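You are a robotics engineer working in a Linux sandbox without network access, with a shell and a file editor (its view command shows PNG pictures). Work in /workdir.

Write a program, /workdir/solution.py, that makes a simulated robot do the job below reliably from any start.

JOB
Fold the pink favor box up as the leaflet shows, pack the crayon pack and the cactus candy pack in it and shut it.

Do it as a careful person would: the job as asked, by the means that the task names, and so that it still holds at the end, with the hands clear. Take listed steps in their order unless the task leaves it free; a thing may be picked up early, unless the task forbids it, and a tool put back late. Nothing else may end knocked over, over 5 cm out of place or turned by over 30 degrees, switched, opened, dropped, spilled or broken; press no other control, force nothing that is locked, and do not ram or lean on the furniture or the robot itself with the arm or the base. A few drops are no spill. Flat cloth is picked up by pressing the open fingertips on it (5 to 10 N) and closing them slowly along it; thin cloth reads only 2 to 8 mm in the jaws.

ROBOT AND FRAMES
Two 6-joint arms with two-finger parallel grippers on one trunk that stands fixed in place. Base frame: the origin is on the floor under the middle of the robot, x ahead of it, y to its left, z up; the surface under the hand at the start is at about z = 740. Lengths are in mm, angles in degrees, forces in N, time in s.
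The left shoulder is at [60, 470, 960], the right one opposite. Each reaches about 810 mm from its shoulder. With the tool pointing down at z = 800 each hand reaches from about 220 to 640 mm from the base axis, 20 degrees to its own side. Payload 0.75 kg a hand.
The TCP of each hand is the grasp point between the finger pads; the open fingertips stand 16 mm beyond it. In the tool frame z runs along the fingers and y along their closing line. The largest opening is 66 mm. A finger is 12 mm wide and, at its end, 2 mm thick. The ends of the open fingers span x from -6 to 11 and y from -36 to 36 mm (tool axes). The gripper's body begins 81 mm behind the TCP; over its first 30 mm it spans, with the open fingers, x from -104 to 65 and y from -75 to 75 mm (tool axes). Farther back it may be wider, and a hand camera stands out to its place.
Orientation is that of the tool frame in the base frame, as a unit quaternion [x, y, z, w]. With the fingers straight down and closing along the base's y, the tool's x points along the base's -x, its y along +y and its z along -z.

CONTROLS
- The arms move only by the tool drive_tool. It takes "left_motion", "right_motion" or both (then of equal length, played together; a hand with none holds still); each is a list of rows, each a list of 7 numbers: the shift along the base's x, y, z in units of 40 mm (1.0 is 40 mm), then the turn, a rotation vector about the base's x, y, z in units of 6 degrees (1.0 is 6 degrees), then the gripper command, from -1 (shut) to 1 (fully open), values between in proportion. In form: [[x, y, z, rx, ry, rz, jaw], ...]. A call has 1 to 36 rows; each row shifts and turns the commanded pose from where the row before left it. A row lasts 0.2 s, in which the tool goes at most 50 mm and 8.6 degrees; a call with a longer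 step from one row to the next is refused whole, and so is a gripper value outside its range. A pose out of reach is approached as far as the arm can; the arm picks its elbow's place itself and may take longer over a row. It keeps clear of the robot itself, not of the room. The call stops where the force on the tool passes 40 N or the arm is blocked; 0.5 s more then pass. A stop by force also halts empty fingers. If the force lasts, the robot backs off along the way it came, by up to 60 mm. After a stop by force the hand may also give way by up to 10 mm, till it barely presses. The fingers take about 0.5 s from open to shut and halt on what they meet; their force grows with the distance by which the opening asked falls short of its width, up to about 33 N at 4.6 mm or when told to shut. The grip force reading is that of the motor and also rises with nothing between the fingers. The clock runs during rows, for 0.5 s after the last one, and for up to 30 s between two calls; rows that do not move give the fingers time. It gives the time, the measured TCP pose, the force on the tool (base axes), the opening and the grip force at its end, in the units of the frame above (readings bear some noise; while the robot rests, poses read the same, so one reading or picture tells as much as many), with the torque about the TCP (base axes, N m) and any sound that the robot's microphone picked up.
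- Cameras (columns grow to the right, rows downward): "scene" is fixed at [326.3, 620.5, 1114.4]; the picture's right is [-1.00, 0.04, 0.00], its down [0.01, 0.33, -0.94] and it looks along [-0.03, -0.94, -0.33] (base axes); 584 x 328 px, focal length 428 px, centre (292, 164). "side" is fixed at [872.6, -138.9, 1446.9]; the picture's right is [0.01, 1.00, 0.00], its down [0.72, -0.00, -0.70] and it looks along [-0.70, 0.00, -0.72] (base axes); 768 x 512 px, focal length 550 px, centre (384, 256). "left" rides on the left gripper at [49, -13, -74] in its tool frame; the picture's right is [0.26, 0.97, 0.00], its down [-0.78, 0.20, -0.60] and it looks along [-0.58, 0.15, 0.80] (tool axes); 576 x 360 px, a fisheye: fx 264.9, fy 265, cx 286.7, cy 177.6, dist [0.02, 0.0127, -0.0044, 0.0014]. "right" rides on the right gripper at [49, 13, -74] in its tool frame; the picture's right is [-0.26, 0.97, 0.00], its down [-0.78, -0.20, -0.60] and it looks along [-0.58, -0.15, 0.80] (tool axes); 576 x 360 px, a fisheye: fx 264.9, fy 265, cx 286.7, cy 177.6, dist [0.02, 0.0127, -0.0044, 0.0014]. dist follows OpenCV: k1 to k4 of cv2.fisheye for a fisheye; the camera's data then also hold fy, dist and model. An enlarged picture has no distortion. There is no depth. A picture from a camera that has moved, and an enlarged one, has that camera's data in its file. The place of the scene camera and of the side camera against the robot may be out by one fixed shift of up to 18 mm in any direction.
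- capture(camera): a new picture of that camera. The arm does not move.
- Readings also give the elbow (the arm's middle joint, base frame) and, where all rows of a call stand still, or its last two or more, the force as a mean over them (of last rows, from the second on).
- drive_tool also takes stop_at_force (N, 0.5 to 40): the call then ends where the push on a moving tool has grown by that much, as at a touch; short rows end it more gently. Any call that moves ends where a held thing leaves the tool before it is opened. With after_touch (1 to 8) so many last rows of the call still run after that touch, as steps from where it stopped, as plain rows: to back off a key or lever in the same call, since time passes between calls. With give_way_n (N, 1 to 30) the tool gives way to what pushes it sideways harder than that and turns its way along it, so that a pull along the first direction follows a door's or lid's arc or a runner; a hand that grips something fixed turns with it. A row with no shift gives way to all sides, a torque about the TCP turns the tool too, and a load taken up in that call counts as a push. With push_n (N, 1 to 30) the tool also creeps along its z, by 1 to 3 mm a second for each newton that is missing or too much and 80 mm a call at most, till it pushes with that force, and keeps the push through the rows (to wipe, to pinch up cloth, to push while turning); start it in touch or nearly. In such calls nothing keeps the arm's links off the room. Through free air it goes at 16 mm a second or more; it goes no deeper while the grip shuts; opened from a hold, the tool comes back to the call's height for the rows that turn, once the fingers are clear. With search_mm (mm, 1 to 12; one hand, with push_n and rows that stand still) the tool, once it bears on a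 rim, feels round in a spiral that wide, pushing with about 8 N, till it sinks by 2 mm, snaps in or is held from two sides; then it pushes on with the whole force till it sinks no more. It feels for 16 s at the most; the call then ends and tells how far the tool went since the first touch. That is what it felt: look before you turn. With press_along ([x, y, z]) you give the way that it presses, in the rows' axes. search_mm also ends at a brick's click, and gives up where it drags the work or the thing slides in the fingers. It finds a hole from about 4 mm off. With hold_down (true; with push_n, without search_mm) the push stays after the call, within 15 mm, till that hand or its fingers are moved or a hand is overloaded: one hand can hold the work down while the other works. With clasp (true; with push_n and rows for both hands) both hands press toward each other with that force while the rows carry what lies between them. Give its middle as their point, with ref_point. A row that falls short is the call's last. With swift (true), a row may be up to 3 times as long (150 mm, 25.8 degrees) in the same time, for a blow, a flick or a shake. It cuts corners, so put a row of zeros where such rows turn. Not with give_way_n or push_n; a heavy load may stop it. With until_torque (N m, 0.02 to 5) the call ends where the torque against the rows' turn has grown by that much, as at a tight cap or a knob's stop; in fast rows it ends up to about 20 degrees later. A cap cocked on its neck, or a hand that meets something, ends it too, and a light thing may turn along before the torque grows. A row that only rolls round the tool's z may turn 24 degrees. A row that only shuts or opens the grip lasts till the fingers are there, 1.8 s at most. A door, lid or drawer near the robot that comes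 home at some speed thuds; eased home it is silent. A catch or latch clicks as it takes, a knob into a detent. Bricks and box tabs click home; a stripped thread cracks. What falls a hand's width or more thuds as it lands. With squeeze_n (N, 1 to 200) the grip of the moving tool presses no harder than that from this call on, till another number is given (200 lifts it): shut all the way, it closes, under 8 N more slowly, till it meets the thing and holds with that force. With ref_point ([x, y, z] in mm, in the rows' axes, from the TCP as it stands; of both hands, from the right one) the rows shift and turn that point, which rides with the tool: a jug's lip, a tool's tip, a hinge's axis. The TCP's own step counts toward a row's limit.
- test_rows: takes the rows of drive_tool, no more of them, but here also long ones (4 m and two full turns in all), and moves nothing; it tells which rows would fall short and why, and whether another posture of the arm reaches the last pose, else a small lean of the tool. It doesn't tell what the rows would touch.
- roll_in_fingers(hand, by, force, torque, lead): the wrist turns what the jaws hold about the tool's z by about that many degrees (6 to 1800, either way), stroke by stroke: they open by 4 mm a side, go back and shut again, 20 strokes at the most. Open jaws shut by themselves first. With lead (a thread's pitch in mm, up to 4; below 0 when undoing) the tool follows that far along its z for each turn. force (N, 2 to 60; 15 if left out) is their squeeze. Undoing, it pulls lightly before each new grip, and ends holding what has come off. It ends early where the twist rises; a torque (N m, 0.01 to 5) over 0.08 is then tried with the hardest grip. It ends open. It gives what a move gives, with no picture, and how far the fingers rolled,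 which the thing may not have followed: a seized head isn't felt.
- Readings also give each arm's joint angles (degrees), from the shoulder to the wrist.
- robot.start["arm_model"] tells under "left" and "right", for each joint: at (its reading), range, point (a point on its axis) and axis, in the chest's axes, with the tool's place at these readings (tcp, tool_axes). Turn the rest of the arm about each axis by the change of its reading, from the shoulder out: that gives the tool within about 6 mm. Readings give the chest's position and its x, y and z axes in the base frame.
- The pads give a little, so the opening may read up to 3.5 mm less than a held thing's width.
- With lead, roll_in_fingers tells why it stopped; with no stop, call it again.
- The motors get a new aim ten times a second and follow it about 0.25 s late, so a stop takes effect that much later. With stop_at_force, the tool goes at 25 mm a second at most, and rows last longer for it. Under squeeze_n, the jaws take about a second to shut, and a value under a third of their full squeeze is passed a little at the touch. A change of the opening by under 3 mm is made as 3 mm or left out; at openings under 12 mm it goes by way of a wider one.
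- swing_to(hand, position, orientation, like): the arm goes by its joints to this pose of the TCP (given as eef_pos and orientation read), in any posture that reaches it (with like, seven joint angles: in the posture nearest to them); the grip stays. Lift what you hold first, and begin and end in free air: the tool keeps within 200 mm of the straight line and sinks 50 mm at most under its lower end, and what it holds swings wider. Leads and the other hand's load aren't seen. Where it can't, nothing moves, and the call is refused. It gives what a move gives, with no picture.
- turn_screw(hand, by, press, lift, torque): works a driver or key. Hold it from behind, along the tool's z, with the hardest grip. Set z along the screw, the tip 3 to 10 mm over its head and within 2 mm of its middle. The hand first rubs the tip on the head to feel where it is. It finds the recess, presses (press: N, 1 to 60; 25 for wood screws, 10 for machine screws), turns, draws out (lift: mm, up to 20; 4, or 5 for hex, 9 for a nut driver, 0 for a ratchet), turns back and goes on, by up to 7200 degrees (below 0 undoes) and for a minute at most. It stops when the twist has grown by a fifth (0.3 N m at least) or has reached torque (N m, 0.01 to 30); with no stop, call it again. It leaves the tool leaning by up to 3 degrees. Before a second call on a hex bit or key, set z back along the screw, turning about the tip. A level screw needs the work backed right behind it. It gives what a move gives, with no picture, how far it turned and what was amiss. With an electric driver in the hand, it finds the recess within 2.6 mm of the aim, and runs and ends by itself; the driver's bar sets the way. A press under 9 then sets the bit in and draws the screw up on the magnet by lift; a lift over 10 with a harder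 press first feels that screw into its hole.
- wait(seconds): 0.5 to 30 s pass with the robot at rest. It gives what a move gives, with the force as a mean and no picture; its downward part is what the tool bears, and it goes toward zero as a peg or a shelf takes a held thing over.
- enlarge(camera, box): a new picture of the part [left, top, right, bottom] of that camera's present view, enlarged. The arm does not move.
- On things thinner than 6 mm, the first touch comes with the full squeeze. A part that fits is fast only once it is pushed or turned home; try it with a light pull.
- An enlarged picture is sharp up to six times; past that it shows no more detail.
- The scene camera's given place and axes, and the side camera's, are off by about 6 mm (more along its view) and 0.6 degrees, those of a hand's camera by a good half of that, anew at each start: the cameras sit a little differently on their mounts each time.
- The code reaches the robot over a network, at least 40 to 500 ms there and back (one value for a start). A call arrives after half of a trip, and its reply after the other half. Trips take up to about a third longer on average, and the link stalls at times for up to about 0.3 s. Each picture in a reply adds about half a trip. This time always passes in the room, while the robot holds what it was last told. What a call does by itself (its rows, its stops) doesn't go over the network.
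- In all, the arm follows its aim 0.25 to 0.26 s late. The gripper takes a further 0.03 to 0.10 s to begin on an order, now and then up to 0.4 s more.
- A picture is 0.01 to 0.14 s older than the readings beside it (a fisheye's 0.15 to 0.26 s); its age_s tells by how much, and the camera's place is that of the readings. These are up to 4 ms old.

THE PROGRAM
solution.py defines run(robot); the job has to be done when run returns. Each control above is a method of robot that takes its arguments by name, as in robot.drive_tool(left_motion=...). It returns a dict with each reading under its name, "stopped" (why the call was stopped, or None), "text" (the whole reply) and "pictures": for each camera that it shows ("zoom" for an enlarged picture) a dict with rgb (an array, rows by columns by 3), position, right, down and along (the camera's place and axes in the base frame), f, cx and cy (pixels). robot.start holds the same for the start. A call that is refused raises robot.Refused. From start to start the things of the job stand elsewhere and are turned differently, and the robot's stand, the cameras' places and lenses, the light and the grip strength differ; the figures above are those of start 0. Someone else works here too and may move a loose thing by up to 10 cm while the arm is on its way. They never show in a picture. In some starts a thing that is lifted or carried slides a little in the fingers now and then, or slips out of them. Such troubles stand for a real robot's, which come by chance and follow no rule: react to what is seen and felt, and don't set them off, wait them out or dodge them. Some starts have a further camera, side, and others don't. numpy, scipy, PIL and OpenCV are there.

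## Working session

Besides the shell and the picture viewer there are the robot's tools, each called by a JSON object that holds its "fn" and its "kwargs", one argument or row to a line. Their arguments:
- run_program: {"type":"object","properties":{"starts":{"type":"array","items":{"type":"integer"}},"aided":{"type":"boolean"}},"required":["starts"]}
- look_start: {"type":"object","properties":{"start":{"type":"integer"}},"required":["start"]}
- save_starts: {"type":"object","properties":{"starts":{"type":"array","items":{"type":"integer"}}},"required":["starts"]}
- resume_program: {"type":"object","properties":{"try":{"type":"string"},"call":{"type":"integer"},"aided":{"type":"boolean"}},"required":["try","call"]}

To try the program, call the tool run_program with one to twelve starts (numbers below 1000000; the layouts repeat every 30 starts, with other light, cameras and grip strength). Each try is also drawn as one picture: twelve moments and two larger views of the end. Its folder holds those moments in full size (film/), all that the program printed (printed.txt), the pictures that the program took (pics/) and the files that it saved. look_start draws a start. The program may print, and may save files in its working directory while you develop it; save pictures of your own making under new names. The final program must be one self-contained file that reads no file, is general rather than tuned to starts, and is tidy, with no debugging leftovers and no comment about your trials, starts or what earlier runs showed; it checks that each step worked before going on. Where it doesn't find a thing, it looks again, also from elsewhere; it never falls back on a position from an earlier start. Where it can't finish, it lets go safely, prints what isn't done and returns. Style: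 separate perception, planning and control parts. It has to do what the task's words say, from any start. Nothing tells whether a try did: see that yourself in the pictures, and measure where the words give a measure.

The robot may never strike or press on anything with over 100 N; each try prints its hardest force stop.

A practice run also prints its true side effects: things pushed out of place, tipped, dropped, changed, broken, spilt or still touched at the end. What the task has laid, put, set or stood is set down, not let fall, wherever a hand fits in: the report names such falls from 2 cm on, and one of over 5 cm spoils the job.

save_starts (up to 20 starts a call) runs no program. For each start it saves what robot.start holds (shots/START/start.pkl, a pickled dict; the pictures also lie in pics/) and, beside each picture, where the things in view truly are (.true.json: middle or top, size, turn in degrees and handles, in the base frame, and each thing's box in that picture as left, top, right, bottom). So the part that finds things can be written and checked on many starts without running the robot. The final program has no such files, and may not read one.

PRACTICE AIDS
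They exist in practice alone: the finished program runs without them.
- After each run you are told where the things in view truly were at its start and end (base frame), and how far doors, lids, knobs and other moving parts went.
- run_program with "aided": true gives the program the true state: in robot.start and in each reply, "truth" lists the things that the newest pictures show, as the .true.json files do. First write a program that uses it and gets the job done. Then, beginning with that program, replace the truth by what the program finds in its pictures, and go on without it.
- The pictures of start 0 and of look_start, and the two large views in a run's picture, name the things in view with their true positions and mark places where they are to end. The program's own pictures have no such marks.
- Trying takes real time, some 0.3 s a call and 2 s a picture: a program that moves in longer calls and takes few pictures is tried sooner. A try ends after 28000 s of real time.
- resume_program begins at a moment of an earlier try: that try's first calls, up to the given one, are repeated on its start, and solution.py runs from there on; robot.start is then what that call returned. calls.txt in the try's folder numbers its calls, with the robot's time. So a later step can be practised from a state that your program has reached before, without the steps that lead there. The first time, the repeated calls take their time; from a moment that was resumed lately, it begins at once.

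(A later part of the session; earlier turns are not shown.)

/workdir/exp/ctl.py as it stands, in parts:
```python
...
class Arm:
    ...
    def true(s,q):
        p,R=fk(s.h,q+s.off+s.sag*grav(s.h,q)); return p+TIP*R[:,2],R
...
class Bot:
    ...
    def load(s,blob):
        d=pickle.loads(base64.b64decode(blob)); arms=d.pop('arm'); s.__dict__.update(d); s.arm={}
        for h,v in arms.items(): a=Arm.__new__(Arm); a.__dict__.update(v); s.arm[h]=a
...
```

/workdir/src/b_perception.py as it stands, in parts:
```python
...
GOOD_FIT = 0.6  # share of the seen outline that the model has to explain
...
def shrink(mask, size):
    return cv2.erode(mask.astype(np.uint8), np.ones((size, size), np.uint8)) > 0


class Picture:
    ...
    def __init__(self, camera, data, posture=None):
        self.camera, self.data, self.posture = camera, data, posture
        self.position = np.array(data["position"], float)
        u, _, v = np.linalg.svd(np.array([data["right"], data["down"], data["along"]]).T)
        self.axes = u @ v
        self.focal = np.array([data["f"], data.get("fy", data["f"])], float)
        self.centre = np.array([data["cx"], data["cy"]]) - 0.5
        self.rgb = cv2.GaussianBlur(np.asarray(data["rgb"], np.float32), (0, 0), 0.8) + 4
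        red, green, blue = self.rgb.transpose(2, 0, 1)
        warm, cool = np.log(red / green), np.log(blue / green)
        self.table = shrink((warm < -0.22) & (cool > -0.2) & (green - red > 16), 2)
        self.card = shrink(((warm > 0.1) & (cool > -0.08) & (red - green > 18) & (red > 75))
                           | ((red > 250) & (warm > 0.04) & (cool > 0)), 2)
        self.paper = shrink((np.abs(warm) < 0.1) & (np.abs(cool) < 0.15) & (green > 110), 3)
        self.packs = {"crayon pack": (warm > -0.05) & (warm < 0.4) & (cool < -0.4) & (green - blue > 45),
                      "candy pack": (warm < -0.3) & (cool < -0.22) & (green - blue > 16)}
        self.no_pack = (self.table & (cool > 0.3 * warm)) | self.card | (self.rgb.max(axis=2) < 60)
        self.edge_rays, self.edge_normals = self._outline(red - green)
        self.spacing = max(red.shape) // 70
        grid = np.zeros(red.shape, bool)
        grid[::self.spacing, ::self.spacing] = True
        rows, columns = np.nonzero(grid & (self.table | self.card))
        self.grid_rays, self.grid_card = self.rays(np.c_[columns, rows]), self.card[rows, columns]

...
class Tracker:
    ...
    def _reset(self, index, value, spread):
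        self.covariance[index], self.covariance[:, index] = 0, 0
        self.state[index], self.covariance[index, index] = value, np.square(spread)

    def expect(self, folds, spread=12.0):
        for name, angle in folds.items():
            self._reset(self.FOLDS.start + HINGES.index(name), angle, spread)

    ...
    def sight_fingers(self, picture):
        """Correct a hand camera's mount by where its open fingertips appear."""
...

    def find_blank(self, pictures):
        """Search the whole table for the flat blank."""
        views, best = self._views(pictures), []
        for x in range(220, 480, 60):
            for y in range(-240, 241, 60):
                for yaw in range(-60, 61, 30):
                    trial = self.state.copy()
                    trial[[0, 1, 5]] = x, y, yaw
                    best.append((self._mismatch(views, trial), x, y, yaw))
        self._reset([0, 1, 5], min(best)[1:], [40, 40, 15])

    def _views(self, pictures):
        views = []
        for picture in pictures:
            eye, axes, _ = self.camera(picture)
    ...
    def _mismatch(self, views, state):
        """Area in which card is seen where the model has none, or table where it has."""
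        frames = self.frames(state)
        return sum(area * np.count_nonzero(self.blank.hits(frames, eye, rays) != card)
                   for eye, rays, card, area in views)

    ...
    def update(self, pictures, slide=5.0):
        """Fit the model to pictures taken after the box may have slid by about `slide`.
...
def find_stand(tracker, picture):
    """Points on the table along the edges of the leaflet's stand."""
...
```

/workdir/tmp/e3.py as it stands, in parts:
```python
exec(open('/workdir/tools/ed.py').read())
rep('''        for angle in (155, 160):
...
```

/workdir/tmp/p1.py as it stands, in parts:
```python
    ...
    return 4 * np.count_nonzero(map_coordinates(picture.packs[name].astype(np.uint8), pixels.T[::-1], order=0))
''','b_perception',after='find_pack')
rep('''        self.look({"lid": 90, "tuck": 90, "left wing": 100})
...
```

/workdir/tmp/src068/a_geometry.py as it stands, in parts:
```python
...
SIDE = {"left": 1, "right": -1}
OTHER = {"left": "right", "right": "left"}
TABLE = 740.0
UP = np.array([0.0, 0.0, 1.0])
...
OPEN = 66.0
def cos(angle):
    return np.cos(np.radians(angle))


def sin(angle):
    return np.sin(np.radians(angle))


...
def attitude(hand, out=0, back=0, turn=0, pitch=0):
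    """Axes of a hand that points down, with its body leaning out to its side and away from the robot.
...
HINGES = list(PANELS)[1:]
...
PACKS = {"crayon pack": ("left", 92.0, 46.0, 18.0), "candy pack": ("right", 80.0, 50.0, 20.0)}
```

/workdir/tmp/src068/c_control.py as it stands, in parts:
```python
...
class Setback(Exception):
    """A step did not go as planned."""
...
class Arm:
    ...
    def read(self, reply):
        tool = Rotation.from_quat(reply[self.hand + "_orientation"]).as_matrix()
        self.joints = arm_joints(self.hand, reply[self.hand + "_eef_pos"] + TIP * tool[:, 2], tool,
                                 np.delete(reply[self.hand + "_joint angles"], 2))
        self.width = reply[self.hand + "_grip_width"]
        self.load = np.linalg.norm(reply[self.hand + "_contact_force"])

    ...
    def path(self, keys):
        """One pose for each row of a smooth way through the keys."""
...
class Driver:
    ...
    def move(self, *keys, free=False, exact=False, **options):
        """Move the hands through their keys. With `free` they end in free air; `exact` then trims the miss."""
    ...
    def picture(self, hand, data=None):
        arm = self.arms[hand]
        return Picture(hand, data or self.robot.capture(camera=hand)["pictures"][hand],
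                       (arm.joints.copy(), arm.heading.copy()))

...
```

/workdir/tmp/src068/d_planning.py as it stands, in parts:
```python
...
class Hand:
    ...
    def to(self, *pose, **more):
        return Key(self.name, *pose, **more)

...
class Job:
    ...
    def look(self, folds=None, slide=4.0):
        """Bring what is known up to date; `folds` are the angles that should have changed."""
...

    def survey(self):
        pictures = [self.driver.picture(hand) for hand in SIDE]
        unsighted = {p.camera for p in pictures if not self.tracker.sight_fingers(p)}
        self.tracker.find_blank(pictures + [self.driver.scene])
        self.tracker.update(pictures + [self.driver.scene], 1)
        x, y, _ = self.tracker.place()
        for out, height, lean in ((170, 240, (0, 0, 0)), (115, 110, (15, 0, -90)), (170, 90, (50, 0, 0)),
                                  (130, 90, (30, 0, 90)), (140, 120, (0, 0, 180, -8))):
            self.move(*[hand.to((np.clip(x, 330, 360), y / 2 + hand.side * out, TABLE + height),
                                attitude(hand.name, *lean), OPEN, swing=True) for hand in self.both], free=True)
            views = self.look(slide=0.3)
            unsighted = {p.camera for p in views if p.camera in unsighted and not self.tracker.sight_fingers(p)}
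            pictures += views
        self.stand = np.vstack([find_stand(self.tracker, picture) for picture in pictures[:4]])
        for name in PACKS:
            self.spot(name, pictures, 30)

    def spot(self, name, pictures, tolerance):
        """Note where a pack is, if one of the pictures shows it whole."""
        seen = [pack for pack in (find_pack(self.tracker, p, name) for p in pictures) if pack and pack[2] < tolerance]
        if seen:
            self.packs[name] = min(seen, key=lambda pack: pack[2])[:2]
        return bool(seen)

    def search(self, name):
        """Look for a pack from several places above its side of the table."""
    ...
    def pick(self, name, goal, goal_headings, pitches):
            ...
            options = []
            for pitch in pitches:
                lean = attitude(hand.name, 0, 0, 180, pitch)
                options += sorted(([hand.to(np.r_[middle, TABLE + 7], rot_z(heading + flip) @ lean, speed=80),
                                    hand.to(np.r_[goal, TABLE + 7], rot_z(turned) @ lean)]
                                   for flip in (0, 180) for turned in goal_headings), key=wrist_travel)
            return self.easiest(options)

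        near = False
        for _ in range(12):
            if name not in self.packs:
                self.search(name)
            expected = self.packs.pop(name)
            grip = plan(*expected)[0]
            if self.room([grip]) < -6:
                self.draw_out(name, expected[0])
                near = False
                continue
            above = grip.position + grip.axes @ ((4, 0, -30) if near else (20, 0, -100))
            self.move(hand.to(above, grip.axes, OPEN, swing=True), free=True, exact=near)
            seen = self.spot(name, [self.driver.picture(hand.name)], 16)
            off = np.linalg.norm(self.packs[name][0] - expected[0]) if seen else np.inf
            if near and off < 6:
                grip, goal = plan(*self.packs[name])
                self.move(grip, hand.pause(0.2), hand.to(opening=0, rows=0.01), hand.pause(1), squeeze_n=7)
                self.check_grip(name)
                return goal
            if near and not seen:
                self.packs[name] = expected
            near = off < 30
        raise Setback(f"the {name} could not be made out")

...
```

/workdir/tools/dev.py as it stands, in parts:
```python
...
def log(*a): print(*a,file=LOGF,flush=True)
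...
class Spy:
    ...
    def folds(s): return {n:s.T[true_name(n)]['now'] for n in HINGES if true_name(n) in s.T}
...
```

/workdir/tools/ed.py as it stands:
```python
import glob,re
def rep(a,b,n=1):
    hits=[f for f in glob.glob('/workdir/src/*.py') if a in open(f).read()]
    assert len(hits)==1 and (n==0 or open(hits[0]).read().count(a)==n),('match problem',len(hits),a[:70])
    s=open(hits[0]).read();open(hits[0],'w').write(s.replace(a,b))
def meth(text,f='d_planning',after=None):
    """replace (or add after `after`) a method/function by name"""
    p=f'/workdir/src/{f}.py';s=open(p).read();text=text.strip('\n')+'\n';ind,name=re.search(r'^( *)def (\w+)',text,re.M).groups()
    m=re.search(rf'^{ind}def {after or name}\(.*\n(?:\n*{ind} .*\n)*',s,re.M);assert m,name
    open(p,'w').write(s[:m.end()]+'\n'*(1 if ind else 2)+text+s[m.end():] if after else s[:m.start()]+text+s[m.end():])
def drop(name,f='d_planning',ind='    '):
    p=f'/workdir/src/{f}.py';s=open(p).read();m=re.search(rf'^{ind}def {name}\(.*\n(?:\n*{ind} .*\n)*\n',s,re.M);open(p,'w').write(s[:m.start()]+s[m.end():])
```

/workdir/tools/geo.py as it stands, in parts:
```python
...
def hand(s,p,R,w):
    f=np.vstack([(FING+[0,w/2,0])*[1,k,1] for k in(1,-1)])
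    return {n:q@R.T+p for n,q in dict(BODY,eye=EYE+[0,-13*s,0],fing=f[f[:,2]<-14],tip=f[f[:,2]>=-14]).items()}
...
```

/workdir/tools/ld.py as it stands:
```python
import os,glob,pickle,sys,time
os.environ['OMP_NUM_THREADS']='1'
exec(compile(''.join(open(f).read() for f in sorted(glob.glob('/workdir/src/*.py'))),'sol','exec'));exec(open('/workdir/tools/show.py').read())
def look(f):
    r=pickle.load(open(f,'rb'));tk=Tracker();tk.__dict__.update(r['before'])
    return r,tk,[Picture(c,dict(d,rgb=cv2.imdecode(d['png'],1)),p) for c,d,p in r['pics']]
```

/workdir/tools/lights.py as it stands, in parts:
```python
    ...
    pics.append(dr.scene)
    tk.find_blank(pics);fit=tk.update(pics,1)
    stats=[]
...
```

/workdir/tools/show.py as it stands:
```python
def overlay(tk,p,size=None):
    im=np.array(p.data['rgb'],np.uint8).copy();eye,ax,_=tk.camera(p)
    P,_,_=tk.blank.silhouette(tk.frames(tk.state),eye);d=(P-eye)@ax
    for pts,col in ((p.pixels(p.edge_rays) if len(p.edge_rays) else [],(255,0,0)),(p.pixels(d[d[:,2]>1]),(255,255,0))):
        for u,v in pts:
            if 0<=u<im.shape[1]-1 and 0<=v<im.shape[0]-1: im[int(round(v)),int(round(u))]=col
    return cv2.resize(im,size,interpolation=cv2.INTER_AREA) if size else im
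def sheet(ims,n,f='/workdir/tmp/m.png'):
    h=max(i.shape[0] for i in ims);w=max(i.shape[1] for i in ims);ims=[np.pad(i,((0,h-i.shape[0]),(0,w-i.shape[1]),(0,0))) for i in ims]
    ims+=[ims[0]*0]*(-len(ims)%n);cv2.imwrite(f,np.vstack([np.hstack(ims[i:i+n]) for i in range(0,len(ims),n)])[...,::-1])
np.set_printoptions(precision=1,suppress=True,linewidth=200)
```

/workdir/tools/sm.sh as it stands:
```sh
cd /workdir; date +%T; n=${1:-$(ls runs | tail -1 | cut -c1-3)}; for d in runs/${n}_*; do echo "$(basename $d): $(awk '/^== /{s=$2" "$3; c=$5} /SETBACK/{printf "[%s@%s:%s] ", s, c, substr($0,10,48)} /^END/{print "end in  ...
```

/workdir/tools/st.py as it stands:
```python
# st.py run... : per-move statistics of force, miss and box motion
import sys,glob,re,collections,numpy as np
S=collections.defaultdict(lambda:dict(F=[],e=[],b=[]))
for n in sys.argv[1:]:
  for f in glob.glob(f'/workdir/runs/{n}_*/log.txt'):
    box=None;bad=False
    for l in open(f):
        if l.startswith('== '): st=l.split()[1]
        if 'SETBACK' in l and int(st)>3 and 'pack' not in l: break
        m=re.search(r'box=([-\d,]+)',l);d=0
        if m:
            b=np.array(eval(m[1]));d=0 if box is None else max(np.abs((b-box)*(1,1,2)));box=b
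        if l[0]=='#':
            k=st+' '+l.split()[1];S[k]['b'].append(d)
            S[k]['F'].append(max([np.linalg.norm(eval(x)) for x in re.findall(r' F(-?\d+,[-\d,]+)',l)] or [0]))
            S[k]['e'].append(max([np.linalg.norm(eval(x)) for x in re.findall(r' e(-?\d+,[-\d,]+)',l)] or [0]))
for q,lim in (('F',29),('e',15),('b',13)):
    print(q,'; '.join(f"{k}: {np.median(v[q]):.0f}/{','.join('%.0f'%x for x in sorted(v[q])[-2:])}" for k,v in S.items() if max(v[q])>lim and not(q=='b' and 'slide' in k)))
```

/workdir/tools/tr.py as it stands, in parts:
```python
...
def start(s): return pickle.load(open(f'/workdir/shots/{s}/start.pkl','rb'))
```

View /workdir/tmp/v.png

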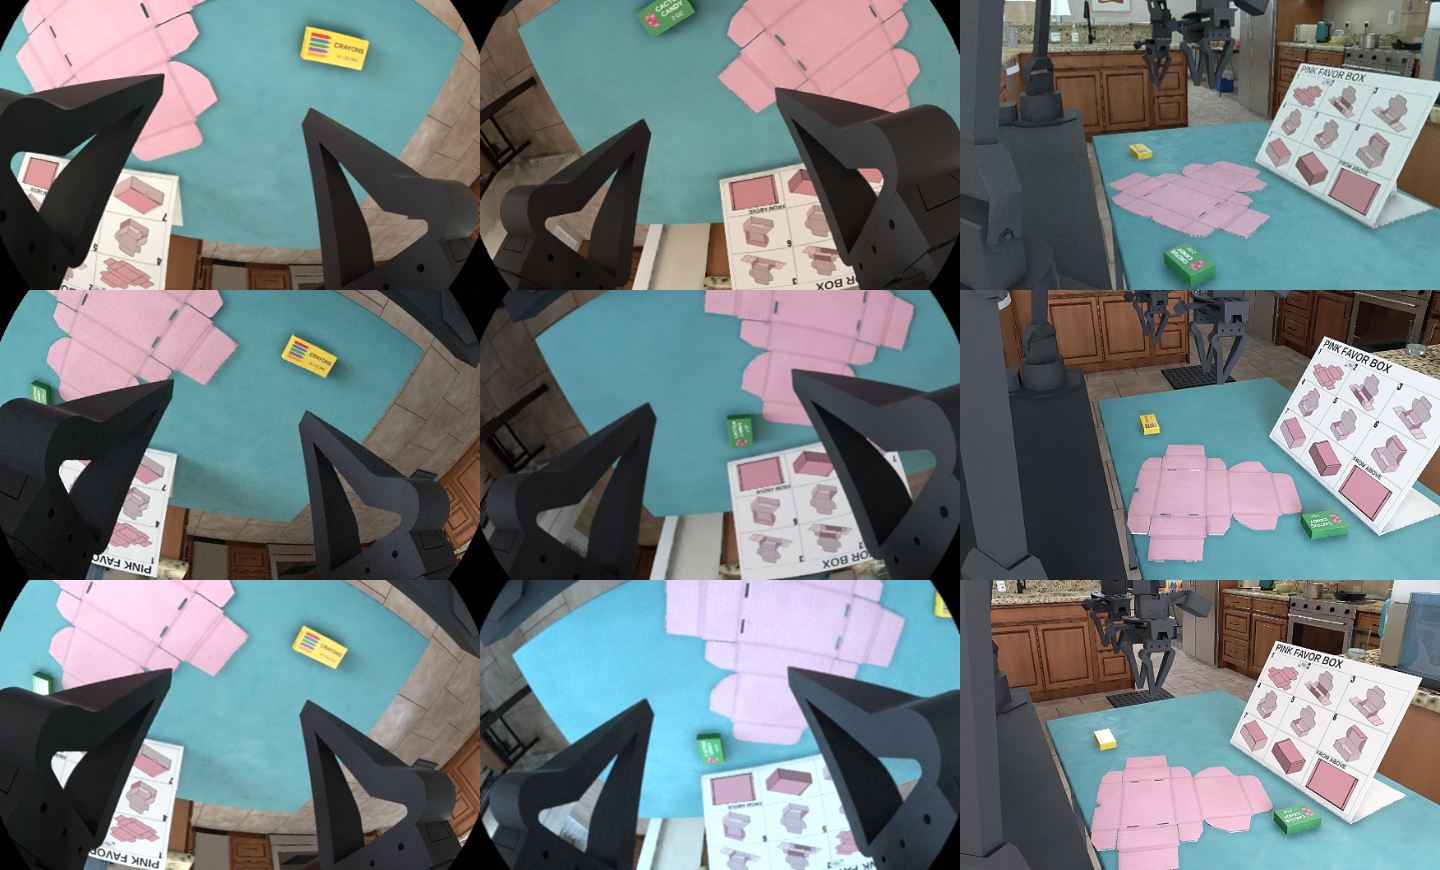

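```bash
cd /workdir && cat > tools/lights2.py <<'E'
exec(open('/workdir/tools/ld.py').read())
np.set_printoptions(precision=2,suppress=True,linewidth=200)
P,C,F=[],[],[]
for d in sorted(glob.glob('shots/*')):
    st=pickle.load(open(d+'/start.pkl','rb'))
    for c in('left','right','scene'):
        rgb=cv2.GaussianBlur(np.float32(st['pictures'][c]['rgb']),(0,0),.8)+4
        r,g,b=rgb.transpose(2,0,1);w,k=np.log(r/g),np.log(b/g);m=r+b-2*g
        paper=shrink((np.abs(w+k)<0.09)&(np.abs(w)<.2)&(g>150),5)
        card=shrink((w+k>0.1)&(k>-0.08)&(r>150),15)
        fing=shrink((rgb.max(2)<150)&(np.abs(w)<.2)&(np.abs(k)<.25)&(rgb.max(2)>20),9)
        if paper.sum()>200:P.append(np.r_[np.percentile(m[paper],[50,95]),np.median(w[paper]),np.median(k[paper])])
        if card.sum()>500:C.append(np.r_[np.percentile(m[card],[5,50]),np.percentile(w[card],[5,50]),np.percentile(k[card],[5,50])])
        if c!='scene':F.append(np.r_[np.percentile(m[fing],[50,99]),np.percentile(rgb.max(2)[fing],[99])])
for X in(P,C,F):print(np.percentile(X,[0,2,50,98,100],axis=0))
E
python3 tools/lights2.py
```

```text
[[-15.6  -11.6   -0.12  -0.1 ]
 [-10.63  -5.6   -0.07  -0.09]
 [ -1.23   3.39   0.    -0.  ]
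 [  7.08  14.42   0.08   0.05]
 [ 14.03  16.91   0.12   0.07]]
[[22.55 29.43  0.04  0.06 -0.04 -0.01]
 [31.95 38.89  0.08  0.11 -0.    0.02]
 [55.95 61.02  0.2   0.23  0.07  0.08]
 [69.   74.21  0.29  0.31  0.13  0.14]
 [72.68 83.69  0.33  0.36  0.16  0.17]]
[[ -2.98   2.29  66.64]
 [ -2.32   4.05 110.17]
 [  1.54  10.2  137.58]
 [  5.25  20.05 145.78]
 [  8.26  24.35 147.17]]
```

```bash
cd /workdir && python3 - <<'E'
exec(open('tools/ed.py').read())
rep('''        self.card = shrink(((warm > 0.1) & (cool > -0.08) & (red - green > 18) & (red > 75))
                           | ((red > 250) & (warm > 0.04) & (cool > 0)), 2)
''','''        pink = (warm > 0.1) & (cool > -0.08) & (red - green > 18) & (red > 75)
        lilac = (warm > 0) & (cool > 0) & (red + blue - 2 * green > 20) & (red > 160)
        bleached = (warm > 0.04) & (cool > 0) & (red > 250)
        self.card = shrink(pink | lilac | bleached, 2)
''')
meth('''
    def find_blank(self, pictures):
        """Search the whole table for the flat blank, coarsely at first."""
        views, place = self._views(pictures), np.array([340, 0, 0])

        def mismatch(trial):
            state = self.state.copy()
            state[[0, 1, 5]] = trial
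            return self._mismatch(views, state)

        for step, reach in (((60, 60, 20), (2, 4, 4)), ((20, 20, 8), (2, 2, 3))):
            place = min(place + step * np.array(list(product(*(range(-n, n + 1) for n in reach)))), key=mismatch)
        self._reset([0, 1, 5], place, [40, 40, 15])
''','b_perception')
rep('''        near = False
        for _ in range(12):
            if name not in self.packs:
                self.search(name)
            expected = self.packs.pop(name)
''','''        near, misses = False, 0
        for _ in range(12):
            if name not in self.packs:
                self.search(name)
            expected = self.packs.pop(name)
''')
rep('''            above = grip.position + grip.axes @ ((4, 0, -30) if near else (20, 0, -100))
''','''            above = grip.position + grip.axes @ ((4 + misses % 4 * 10, 0, -30) if near else (20 + misses % 4 * 20, 0, -100))
''')
rep('''            near = off < 30
''','''            near, misses = off < 30, misses + (not seen)
''')
E
(python3 tools/lights.py tmp/l1.pkl $(seq 300 319) $(seq 330 349) $(seq 0 9) & python3 tools/lights.py tmp/l2.pkl $(seq 360 379) $(seq 390 409) $(seq 10 19); wait)
python3 - <<'E'
import pickle,json,numpy as np
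np.set_printoptions(precision=2,suppress=True,linewidth=200)
rows=pickle.load(open('tmp/l1.pkl','rb'))+pickle.load(open('tmp/l2.pkl','rb'))
print(sorted((round(float(r[2][1]),2),round(r[2][0]),r[0]) for r in rows)[:8])
D=[]
for r in rows:
    t=[t for t in json.load(open(f'shots/{r[0]}/pics/000_scene.true.json'))['things'] if t['name']=='pink favor box'][0]
    D.append(r[3]-np.r_[t['centre'][:2],t['yaw']+90])
print(np.abs(D).max(0))
print(sorted((round(float(r[4][c,16]),2),c,r[0]) for r in rows for c in range(3) if r[4][c,16]==r[4][c,16])[:6])
print(np.sort([r[5] for r in rows],axis=0)[-6:].T)
E
```

```text
[(0.16, 440, 315), (0.16, 441, 15), (0.18, 476, 332), (0.19, 458, 364), (0.19, 464, 362), (0.19, 481, 2), (0.2, 531, 345), (0.2, 550, 392)]
[ 53. 109. 122.]
[(0.66, 2, 405), (0.81, 1, 345), (0.83, 1, 332), (0.85, 0, 315), (0.85, 0, 405), (0.85, 2, 345)]
[[10.69 12.46 15.99 20.51 25.55 99.  ]
 [11.25 13.04 14.94 16.99 23.87 25.42]]
```

```bash
cd /workdir && python3 - <<'E'
exec(open('tools/ed.py').read())
meth('''
    def find_blank(self, pictures):
        """Search the whole table for the flat blank: the best place at each turn is tried till its outline fits."""
        views, state, covariance = self._views(pictures), self.state, self.covariance

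        def mismatch(place):
            trial = state.copy()
            trial[[0, 1, 5]] = place
            return self._mismatch(views, trial)

        def best(xs, ys, yaw):
            return min(product(xs, ys, [yaw]), key=mismatch)

        coarse = [best(range(220, 461, 60), range(-240, 241, 60), yaw) for yaw in range(-60, 61, 15)]
        fine = [best((x - 20, x, x + 20), (y - 20, y, y + 20), yaw) for x, y, yaw in coarse]
        fits = []
        for place in sorted(fine, key=mismatch):
            self.state, self.covariance = state.copy(), covariance.copy()
            self._reset([0, 1, 5], place, [30, 30, 6])
            fits.append((self.update(pictures, 0)[1], self.state, self.covariance))
            if fits[-1][0] > 0.9:
                break
        share, self.state, self.covariance = max(fits, key=lambda fit: fit[0])
        return share >= GOOD_FIT
''','b_perception')
E
sed -i 's/tk.find_blank(pics);fit=tk.update(pics,1)/t0=time.time();tk.find_blank(pics);t0=time.time()-t0;fit=tk.update(pics,0)+(t0,)/' tools/lights.py
(python3 tools/lights.py tmp/l1.pkl $(seq 300 319) $(seq 330 349) $(seq 0 9) & python3 tools/lights.py tmp/l2.pkl $(seq 360 379) $(seq 390 409) $(seq 10 19); wait)
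cat > tools/lights3.py <<'E'
import pickle,json,numpy as np
np.set_printoptions(precision=2,suppress=True,linewidth=200)
rows=pickle.load(open('tmp/l1.pkl','rb'))+pickle.load(open('tmp/l2.pkl','rb'))
print(sorted((round(float(r[2][1]),2),round(r[2][0]),r[0]) for r in rows)[:8])
print(np.percentile([r[2][2] for r in rows],[0,50,90,100]))
D=[]
for r in rows:
    t=[t for t in json.load(open(f'shots/{r[0]}/pics/000_scene.true.json'))['things'] if t['name']=='pink favor box'][0]
    D.append(np.r_[r[3]-np.r_[t['centre'][:2],t['yaw']+90],r[3]])
print(np.min(D,0),np.max(D,0))
print(sorted((round(float(r[4][c,16]),2),c,r[0]) for r in rows for c in range(3) if r[4][c,16]==r[4][c,16])[:6])
print(np.sort([r[5] for r in rows],axis=0)[-6:].T)
E
python3 tools/lights3.py
```

```text
[(0.97, 2255, 393), (0.97, 2275, 400), (0.97, 2354, 10), (0.97, 2720, 315), (0.97, 3032, 375), (0.98, 1800, 374), (0.98, 2052, 368), (0.98, 2061, 330)]
[1.06 1.37 1.47 1.59]
[ -12.95  -11.23   -1.21  246.52 -183.14  -39.07] [ 10.92   9.71   1.38 391.2   72.09  34.04]
[(0.83, 1, 345), (0.87, 0, 12), (0.87, 1, 332), (0.89, 0, 318), (0.89, 1, 5), (0.89, 1, 376)]
[[11.03 12.42 15.99 20.54 24.87 99.  ]
 [11.26 13.03 14.53 16.94 24.   25.49]]
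```

```bash
cd /workdir && python3 - <<'E'
exec(open('tools/ed.py').read())
rep('''        share, self.state, self.covariance = max(fits, key=lambda fit: fit[0])
        return share >= GOOD_FIT
''','''        share, self.state, self.covariance = max(fits, key=lambda fit: fit[0])
        return share > GOOD_FIT
''')
rep('''        fits = []
        for place in sorted(fine''','''        fits = [(GOOD_FIT, state, covariance)]
        for place in sorted(fine''')
meth('''
    def survey(self):
        """Find the blank, and learn the errors of the arms and cameras by viewing it from several postures."""
        pictures = [self.driver.picture(hand) for hand in SIDE]
        unsighted = {p.camera for p in pictures if not self.tracker.sight_fingers(p)}
        found = self.tracker.find_blank(pictures + [self.driver.scene])
        x, y, _ = self.tracker.place()
        for out, height, lean in ((170, 240, (0, 0, 0)), (115, 110, (15, 0, -90)), (170, 90, (50, 0, 0)),
                                  (130, 90, (30, 0, 90)), (140, 120, (0, 0, 180, -8))):
            self.move(*[hand.to((np.clip(x, 330, 360), y / 2 + hand.side * out, TABLE + height),
                                attitude(hand.name, *lean), OPEN, swing=True) for hand in self.both], free=True)
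            found = found or self.tracker.find_blank([self.driver.picture(hand) for hand in SIDE])
            if found:
                views = self.look(slide=0.3)
                unsighted = {p.camera for p in views if p.camera in unsighted and not self.tracker.sight_fingers(p)}
                pictures += views
        if not found:
            raise Setback("the blank is not to be seen")
        self.stand = np.vstack([find_stand(self.tracker, picture) for picture in pictures[:4]])
        for name in PACKS:
            self.spot(name, pictures, 30)
''')
E
grep -h SETBACK runs/06[2-8]*/log.txt | cut -c1-90 | sed 's/[0-9.]\+/N/g' | sort | uniq -c | sort -rn | head -30; bash tools/sm.sh | tail -30 | cut -c1-200; python3 tools/st.py 068 | cut -c1-200 | head -40; cat tools/build.py; ls tools
```

```text
     15   SETBACK the left wall has sprung open
     12   SETBACK a pose was out of reach
      8   SETBACK the wing was not caught
      5   SETBACK the candy pack could not be made out
      4   SETBACK stopped in row N (left hand): the force on the tool passed its limit at N N (th
      3   SETBACK the wing lies flat
      3   SETBACK the candy pack is not in the fingers
      3   SETBACK right hand out of reach, approached as far as the arm can in row N (row N: joint
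      3   SETBACK left hand out of reach, approached as far as the arm can in row N (row N: joint 
      2   SETBACK the blank does not follow the fingers
      1   SETBACK the flap is not behind the front wall
      1   SETBACK the crayon pack is not in the fingers
      1   SETBACK stopped in row N (right hand): the force on the tool passed its limit at N N (
      1   SETBACK stopped in row N (left hand): the arm was blocked (hand on something outside); 
      1   SETBACK right hand out of reach, approached as far as the arm can in row N (row N: joi
02:44:47
068_start47: end in 13 shut_lid t=702 real=1212
068_start48: end in 13 shut_lid t=657 real=1159
068_start60: end in 13 shut_lid t=654 real=1181
068_start61: end in 13 shut_lid t=712 real=1204
068_start62: end in 13 shut_lid t=720 real=1211
068_start63: end in 13 shut_lid t=621 real=1111
068_start64: end in 13 shut_lid t=619 real=1091
068_start65: [1 make_room@22: the candy pack could not be made out] [1 make_room@74: the candy pack could not be made out] [1 make_room@115: the candy pack could not be made out] [1 make_room@154: the
068_start66: end in 13 shut_lid t=638 real=1139
068_start67: end in 13 shut_lid t=655 real=1114
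068_start68: end in 13 shut_lid t=778 real=1275
068_start69: end in 13 shut_lid t=607 real=1081
F 3 pry_wing+12: 29/32,34; 4 crease_wall+8: 27/33,33; 5 fold_front+22: 23/26,30; 9 lock_side+8: 22/25,32
e 3 pry_wing+13: 14/21,22; 4 crease_wall+6: 2/9,23; 4 crease_wall+7: 7/11,16; 13 shut_lid+16: 13/15,15
b 4 crease_wall+10: 18/19,20; 4 crease_wall+12: 17/18,18; 12 pinch_wing+18: 0/22,22; 13 bring_back+4: 16/22,22
# build.py final | build.py dev [last_step] [max_setbacks] [checkpoint.pkl]
import sys,glob,base64,zlib
src=''.join(open(f).read() for f in sorted(glob.glob('/workdir/src/*.py')))
if sys.argv[1]=='dev':
    a=sys.argv[2:]+[None]*3
    src+=open('/workdir/tools/dev.py').read()+f'LAST={a[0] or 99}\nMAXSET={a[1] or 99}\n'
    src+='BLOB='+(f'pickle.loads(zlib.decompress(base64.b64decode({base64.b64encode(zlib.compress(open(a[2],"rb").read()))!r})))' if a[2] else 'None')+'\n'
compile(src,'s','exec');open('/workdir/solution.py','w').write(src)
build.py
dev.py
dry.py
dry2.py
dry_extra.py
ed.py
fin.py
geo.py
last.sh
ld.py
lg.sh
lights.py
lights2.py
lights3.py
mk.py
mont.py
opt.py
packev.py
packpics.py
packshow.py
show.py
sm.sh
st.py
tr.py
wing.sh
```

```bash
cd /workdir && cat tools/dev.py && cat > tools/moved.py <<'E'
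# how well a look finds a box that is not where it was thought to be
exec(open('/workdir/tools/ld.py').read())
rng=np.random.default_rng(int(sys.argv[2]))
fs=sorted(glob.glob(f'runs/{sys.argv[1]}/look*.pkl'),key=lambda f:int(re.search(r'look(\d+)',f).group(1)))
for f in fs[4::2]:
    r,tk,pics=look(f);s0,c0=tk.state.copy(),tk.covariance.copy()
    tk.update(pics,4);good=tk.state.copy();out=[]
    for d in(50,100,100):
        a=rng.uniform(0,360);tk.state,tk.covariance=s0.copy(),c0.copy()
        tk.state[[0,1,5]]+=d*cos(a),d*sin(a),rng.uniform(-15,15)
        fit=tk.update(pics,4)[1];txt=f'{fit:.2f}'
        if fit<GOOD_FIT:
            tk.expect({n:a for n,a in tk.folds().items() if a>4 or not n.endswith(("top","inner"))})
            txt+=f'>{tk.update(pics,20)[1]:.2f}'
        out.append(txt+f' e{np.abs(tk.state-good)[:6].max():.0f}/{np.abs(tk.state-good)[6:22].max():.0f}')
    print(os.path.basename(f),' | '.join(out))
E
(python3 tools/moved.py 068_start60 1 > tmp/m1.txt & python3 tools/moved.py 068_start66 2 > tmp/m2.txt; wait); paste tmp/m1.txt tmp/m2.txt | expand -t 72
```

```text
# ---------------- dev hooks (never in the final program)
import pickle, base64, sys, time, zlib, copy, traceback
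np.set_printoptions(precision=1, suppress=True, linewidth=200)
LOGF=open('log.txt','w')
def log(*a): print(*a,file=LOGF,flush=True)
def f0(v): return ','.join(str(int(round(x))) for x in v)
SHORT={n:{'front':'F','back':'B','lid':'L','tuck':'T'}.get(n) or ''.join(w[0] for w in n.split()) for n in HINGES}
def true_name(n):
    return 'pink favor box '+{'front':'front wall','back':'back wall','tuck':'tuck flap'}.get(n,n).replace('outer','outer wall').replace('inner','inner wall').replace(' top',' wall top').replace(' wing',' lid wing')
class Spy:
    def __init__(s,r): s.r=r; s.start=r.start; s.Refused=r.Refused; s.n=0; s.T={}; s.last=r.start; s.shown={}; s.t=0; s.note(r.start)
    def note(s,x):
        s.T.update({t['name']:t for t in x.get('truth') or []}); s.t=x.get('time_s',s.t)
    def __getattr__(s,name):
        def call(**kw):
            try: x=getattr(s.r,name)(**kw)
            except s.Refused as e: log('  !! REFUSED',str(e)[:200]); raise
            s.n+=1; s.note(x)
            if 'left_eef_pos' in x:
                s.last=x
                ex={k:v for k,v in x.items() if v and not k.startswith(('left_','right_','chest','time','text','truth','stops so','stopped in','pictures')) and 'allow' not in k}
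                if ex: log('  !!',str(ex)[:150])
            return x
        return call
    def box(s):
        b=s.T.get('pink favor box'); return None if b is None else np.array([*b['centre'][:2],(b['yaw']+270)%360-180])
    def folds(s): return {n:s.T[true_name(n)]['now'] for n in HINGES if true_name(n) in s.T}
    def changes(s):
        o=[];v={SHORT[n]:np.array([a]) for n,a in s.folds().items()}
        if s.box() is not None: v['box']=s.box(); v['tilt']=np.array([s.T['pink favor box']['tilt']])
        for n in ('crayon pack','cactus candy pack'):
            if n in s.T: v[n[:3]]=np.array([*s.T[n]['centre'],s.T[n]['yaw'],s.T[n]['tilt']])
        for k,a in v.items():
            if np.abs(a-s.shown.get(k,0)).max()>1.5: o.append(f'{k}={f0(a)}'); s.shown[k]=a
        return ' '.join(o)
def where():
    f=sys._getframe(2)
    while f.f_code.co_name in('move','press','approach','look','_move','<listcomp>'): f=f.f_back
    return f'{f.f_code.co_name[:11]}+{f.f_lineno-f.f_code.co_firstlineno}'
def inbox(tk,p,h): x,y,a=tk.place(); return (p-[x,y,TABLE])@rot_z(a)*[1,SIDE[h],1]
_m0=Driver.move
def _move(s,*keys,**kw):
    inner=sys._getframe(1).f_code is _m0.__code__
    try: _m0(s,*keys,**kw)
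    finally:
        if not inner:
            o=[]
            for h,a in s.arms.items():
                if any(k.hand==h for k in keys):
                    R=rot_z(a.tracker.place()[2])*[1,SIDE[h],1];F=np.array(s.robot.last[h+'_contact_force'])
                    o.append(f'{h[0]} {f0(inbox(a.tracker,a.pose()[0],h))} e{f0(a.miss()@R)}'+(f' F{f0(F@R)}' if np.linalg.norm(F)>20 else '')+(f' w{a.width}' if abs(a.width-a.opening)>(1.4 if a.opening<60 else 3) else ''))
            log(f'#{s.robot.n} {where()}',*o,'|',s.robot.changes())
Driver.move=_move
LOOKS=[];SPY=[None]
_u0=Tracker.update
def _update(s,pictures,*a,**k):
    spy=SPY[0];rec=dict(n=spy.n,where=where(),before=copy.deepcopy({x:y for x,y in s.__dict__.items() if x!='blank'}),args=(a,k),truth=(spy.box(),spy.folds()),T=dict(spy.T),
        pics=[(p.camera,{**{x:y for x,y in p.data.items() if x!='rgb'},'png':cv2.imencode('.png',np.asarray(p.data['rgb'],np.uint8))[1]},p.posture) for p in pictures])
    tips=lambda:[inbox(s,arm_chain(p.camera,p.posture[0]+s.joint_error(p.camera,*p.posture))[0],p.camera) for p in pictures if p.posture is not None]
    t0=tips(); r=_u0(s,pictures,*a,**k); pickle.dump(rec,open(f'look{spy.n:03d}.pkl','wb'))
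    o=[f'{SHORT[n]}={s.fold(n):.0f}~{s.spread(n):.0f}'+(f'({spy.folds()[n]:.0f})' if n in spy.folds() else '') for i,n in enumerate(HINGES)
       if abs(s.fold(n)-rec['before']['state'][6+i])>3 or rec['before']['covariance'][6+i,6+i]>100 or abs(s.fold(n)-spy.folds().get(n,s.fold(n)))>6]
    log(f'  LOOK{spy.n} {r[0]:.0f}/{r[1]:.2f}','d',*[f0(b-c) for b,c in zip(tips(),t0)],'box',f0(s.place()-(0 if spy.box() is None else spy.box())),*o,'|',spy.changes())
    return r
Tracker.update=_update
def snapshot(job):
    plain=lambda o,skip:{k:v for k,v in o.__dict__.items() if k not in skip}
    return dict(job=plain(job,('tracker','driver','hands','left','right','both')),tracker=plain(job.tracker,('blank',)),
        arms={h:plain(a,('tracker',)) for h,a in job.driver.arms.items()},driver=plain(job.driver,('robot','arms','scene')),n=job.driver.robot.n,
        last={k:v for k,v in job.driver.robot.last.items() if k.startswith(('left_','right_'))},scene={k:v for k,v in job.driver.scene.data.items() if k!='rgb'},size=job.driver.scene.table.shape)
_i0,_s0,_r0=Job.__init__,Job.steps,run
def _init(job,robot):
    _i0(job,robot)
    if BLOB:
        d=BLOB; job.__dict__.update(d['job']); job.tracker.__dict__.update(d['tracker']); job.driver.__dict__.update(d['driver']); robot.n=d['n']
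        for h,a in job.driver.arms.items(): a.__dict__.update(d['arms'][h])
class Halt(BaseException): pass
def _steps(job):
    def wrap(i,f):
        def g(*a):
            spy=job.driver.robot
            if SETBACKS[0]>MAXSET: raise Halt
            pickle.dump(dict(snapshot(job),step=i),open(f'ck{spy.n:03d}.pkl','wb')); log(f'== {i} {f.__name__} call {spy.n} t={spy.t:.0f} real={time.time()-T0:.0f}')
            if i>LAST: raise Halt
            try: f(*a)
            except Setback as e:
                log('  SETBACK',str(e)[:90]); print(i,f.__name__,str(e)[:60]); SETBACKS[0]+=1
                if SETBACKS[0]>MAXSET: pickle.dump(dict(snapshot(job),step=i),open(f'ck{spy.n:03d}.pkl','wb')); raise Halt
                raise
        return g
    return [(w,wrap(i,f),*a) for i,(w,f,*a) in enumerate(_s0(job))][BLOB['step'] if BLOB else 0:]
Job.__init__,Job.steps=_init,_steps
T0=time.time();SETBACKS=[0]
def run(robot):
    spy=SPY[0]=Spy(robot)
    if BLOB: spy.last=spy.start={**BLOB['last'],'pictures':{'scene':dict(BLOB['scene'],rgb=np.zeros((*BLOB['size'],3),np.uint8))}}
    try: _r0(spy)
    except Halt: pass
    except Exception: log(traceback.format_exc()); print('CRASH')
    log(f'END t={spy.t:.0f} real={time.time()-T0:.0f}',spy.changes())
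look018.pkl 0.98 e0/0 | 0.98 e0/0 | 0.98 e0/0                           look018.pkl 0.97 e0/0 | 0.97 e0/0 | 0.97 e0/0
look035.pkl 0.99 e1/0 | 0.99 e1/0 | 0.99 e1/0                           look035.pkl 0.97 e1/0 | 0.97 e1/0 | 0.97 e1/0
look049.pkl 0.97 e0/0 | 0.97 e0/0 | 0.97 e0/0                           look049.pkl 0.98 e0/0 | 0.98 e0/0 | 0.98 e0/0
look066.pkl 0.98 e1/0 | 0.98 e1/0 | 0.98 e1/0                           look066.pkl 0.97 e1/0 | 0.97 e1/0 | 0.97 e1/0
look086.pkl 0.97 e0/0 | 0.97 e0/0 | 0.97 e0/0                           look086.pkl 0.96 e0/0 | 0.96 e0/0 | 0.96 e0/0
look101.pkl 0.97 e0/0 | 0.97 e0/0 | 0.97 e0/0                           look100.pkl 0.97 e0/0 | 0.97 e0/0 | 0.97 e0/0
look121.pkl 0.98 e0/0 | 0.98 e0/0 | 0.98 e0/0                           look121.pkl 0.99 e0/0 | 0.99 e0/0 | 0.99 e0/0
look139.pkl 0.98 e0/1 | 0.98 e0/1 | 0.98 e0/1                           look139.pkl 0.98 e0/0 | 0.98 e0/0 | 0.98 e0/0
look155.pkl 0.99 e0/0 | 0.99 e0/0 | 0.99 e0/0                           look155.pkl 0.99 e0/1 | 0.99 e0/1 | 0.99 e0/1
look165.pkl 0.99 e0/0 | 0.99 e0/0 | 0.99 e0/0                           look165.pkl 0.98 e0/0 | 0.98 e0/0 | 0.98 e0/0
look177.pkl 0.97 e0/0 | 0.97 e0/5 | 0.97 e0/5                           look177.pkl 0.97 e0/0 | 0.97 e0/0 | 0.97 e0/0
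look198.pkl 0.97 e0/0 | 0.97 e0/0 | 0.97 e0/20                          look198.pkl 0.99 e0/1 | 0.99 e0/1 | 0.99 e0/1
look212.pkl 0.98 e0/5 | 0.98 e1/4 | 0.98 e0/6                           look212.pkl 0.98 e0/4 | 0.98 e0/4 | 0.98 e0/5
look222.pkl 0.98 e0/0 | 0.98 e0/0 | 0.98 e0/0                           look223.pkl 0.98 e0/0 | 0.98 e0/0 | 0.98 e0/0
look241.pkl 0.98 e0/0 | 0.97 e0/0 | 0.98 e1/0                           look242.pkl 0.98 e1/0 | 0.98 e1/0 | 0.98 e1/0
look255.pkl 0.99 e0/0 | 0.99 e1/0 | 0.99 e0/14                          look256.pkl 0.99 e0/0 | 0.99 e0/0 | 0.99 e0/0
look272.pkl 0.98 e0/0 | 0.98 e0/0 | 0.98 e0/0                           look271.pkl 0.97 e0/0 | 0.97 e0/0 | 0.97 e0/0
look289.pkl 0.98 e0/0 | 0.98 e0/0 | 0.98 e0/0                           look288.pkl 0.98 e0/0 | 0.98 e0/0 | 0.98 e0/0
look301.pkl 0.99 e1/0 | 0.99 e0/0 | 0.99 e0/0                           look300.pkl 0.98 e0/0 | 0.98 e0/0 | 0.98 e0/0
look314.pkl 0.71 e5/19 | 0.99 e0/0 | 0.99 e0/0                          look313.pkl 0.98 e0/0 | 0.98 e0/0 | 0.98 e0/1
look322.pkl 0.99 e0/0 | 0.99 e0/0 | 0.99 e0/0                           look321.pkl 0.99 e0/0 | 0.99 e0/0 | 0.99 e0/0
look334.pkl 1.00 e0/0 | 0.99 e0/130 | 0.99 e0/131                       look333.pkl 0.89 e0/4 | 0.97 e0/180 | 0.97 e0/180
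look342.pkl 0.89 e0/0 | 0.89 e0/0 | 0.89 e0/0                           look341.pkl 0.97 e0/0 | 0.30>0.36 e79/1 | 0.31>0.75 e16/137
look352.pkl 0.99 e1/8 | 0.99 e1/2 | 0.98 e1/1                           look351.pkl 0.94 e0/0 | 0.94 e0/1 | 0.94 e0/13
look362.pkl 0.99 e0/0 | 0.99 e0/3 | 0.95 e0/58                          look361.pkl 0.93 e0/4 | 0.93 e0/7 | 0.93 e0/2
look370.pkl 0.98 e0/1 | 0.98 e0/1 | 0.99 e0/4                           look369.pkl 0.92 e0/0 | 0.93 e0/0 | 0.92 e0/1
look381.pkl 0.99 e0/0 | 0.99 e0/0 | 0.99 e0/0                           look380.pkl 1.00 e0/0 | 1.00 e0/0 | 1.00 e0/0
look392.pkl 0.96 e1/0 | 0.96 e1/0 | 0.96 e1/0                           look391.pkl 0.96 e0/0 | 0.96 e0/0 | 0.96 e0/0
```

```bash
cd /workdir && python3 - <<'E'
exec(open('tools/ed.py').read())
rep('OTHER = {"left": "right", "right": "left"}\n','')
drop('spread','b_perception')
s=open('tools/dev.py').read()
s=s.replace("LOOKS=[];SPY=[None]","Tracker.spread=lambda s,name:np.sqrt(np.diag(s.covariance)[s.FOLDS][HINGES.index(name)])\nLOOKS=[];SPY=[None]")
open('tools/dev.py','w').write(s)
E
grep -n "OTHER" tools/*.py | cut -c1-80; awk 'length>120{print FILENAME":"FNR": "length}' src/*.py | wc -l;  awk 'length>120{print FILENAME":"FNR":"$0}' src/*.py; python3 -m pyflakes --version 2>&1 | head -1
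```

```text
26
src/c_control.py:105:            for share, tool in list(self._swing(start[:3], tools[-1], end[:3], end_tool)) if key.swing else [(1, end_tool)]:
src/c_control.py:166:    HARMLESS = r"held thing|body; short by 1?\d\.\d mm"  # card has slid in the jaws, or a hand has grazed the base's margin
src/c_control.py:193:        short = {hand: f"{name} in {reply[name]}" for hand in SIDE for name in reply if f"{hand} hand out of reach" in name}
src/d_planning.py:35:        return self.to((np.clip(x - 10, 330, 390), y + 190 * self.side, TABLE + 115), attitude(self.name, *lean), OPEN, swing=True)
src/d_planning.py:49:        return [self.to(position, force=0), self.to(position + 20 * UP, rows=1.5), self.to(position + height * UP, opening=OPEN)]
src/d_planning.py:150:            self.move(hand.to(np.r_[hand.arm.aim()[0][:2], TABLE + 80]), hand.at((-25, 50, 80)), hand.at((-25, 240, 80)),
src/d_planning.py:214:        for x, out, turn in ((400, 330, 180), (340, 330, 0), (420, 120, 0), (380, 120, 180), (350, 480, 90), (520, 380, 90)):
src/d_planning.py:215:            self.move(hand.to((x, hand.side * out, TABLE + 240), attitude(hand.name, 0, 0, turn), OPEN, swing=True), free=True)
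src/d_planning.py:227:            return np.abs(np.diff([hand.arm.joints[5]] + [arm_joints(k.hand, k.position, k.axes)[5] for k in keys])).sum()
src/d_planning.py:248:            above = grip.position + grip.axes @ ((4 + misses % 4 * 10, 0, -30) if near else (20 + misses % 4 * 20, 0, -100))
src/d_planning.py:362:        self.approach(lambda: [left.at((-69, -30, 40), holding), right.finger((172, 140, 25), (56,), OPEN, INWARD, 100)])
src/d_planning.py:375:                    ((45, 95, 58, 0.35), (70, 75, 55, 0.4), (85, 55, 50, 0.4), (80 - 0.7 * u, 47, 50, 0.4))], right.pause(1))
src/d_planning.py:391:            return left.finger(outer_face("front", 54.2, -26, {"front": angle}) + (14, 0, -12), lean, OPEN, BACKWARD, 30)
src/d_planning.py:434:            place = outer_face("left back ear", along, -28 - max(gap, 0) / 2, {"back": self.fold("back"), "left back ear": angle}, gap)
src/d_planning.py:455:            self.move(helper.push(0), helper.at((-10, 42, 90)), helper.at((-10, 150, 100), opening=OPEN), hand.aside(), free=True)
src/d_planning.py:474:        self.tracker.expect({f"{hand.name} {part}": 90 for part in ("outer", "top", "inner", "back ear", "front ear")}, 1)
src/d_planning.py:511:                  right.astride(91, 36, 58, 0, 0.42, opening=6, roll=90), right.jaws(0), right.pause(0.4), left.push(12))
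src/d_planning.py:532:        """Turn the grip about the back wall's crease till the wall is nearly upright, so that the side can lean on it."""
src/d_planning.py:538:            self.move(right.push(6), right.turned(right.to(*right.arm.aim(), rows=3), (FLOOR_U, 0, 0), short), right.push(15))
src/d_planning.py:551:        self.move(right.push(0), right.jaws(40), right.pause(0.2), *away, right.at((10, 190, 115)), right.aside(), free=True)
src/d_planning.py:559:            self.move(right.at((0, 150, 118), (50,), 0, swing=True), right.at((5, 106, 118)), right.at((74, 106, 118), speed=70),
src/d_planning.py:622:            self.approach(lambda: [behind(42, 2, 8, 45, 40, 150, swing=True), behind(42, 2, 8, 40, 20, 80)], {outer: 44})
src/d_planning.py:634:        self.move(hand.push(0), finger(65, 8, -3, 40), finger(65, 65, -3, 40, 100), finger(60, 95, -3, OPEN, 100), squeeze_n=200)
src/d_planning.py:701:            self.move(left.at((56, 150, 116), opening=50), left.at((56.5, 48, 116), speed=90), left.jaws(0), left.pause(0.4),
src/d_planning.py:714:        """Tilt the lid, bend its flap under, lower it so that the flap dips behind the front wall, and press it down."""
src/d_planning.py:739:        self.move(right.push(0), right.at((-30, 25, 120)), right.at((-30, 150, 130)), right.aside(), left.aside(), free=True)
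python3.13: No module named pyflakes
```

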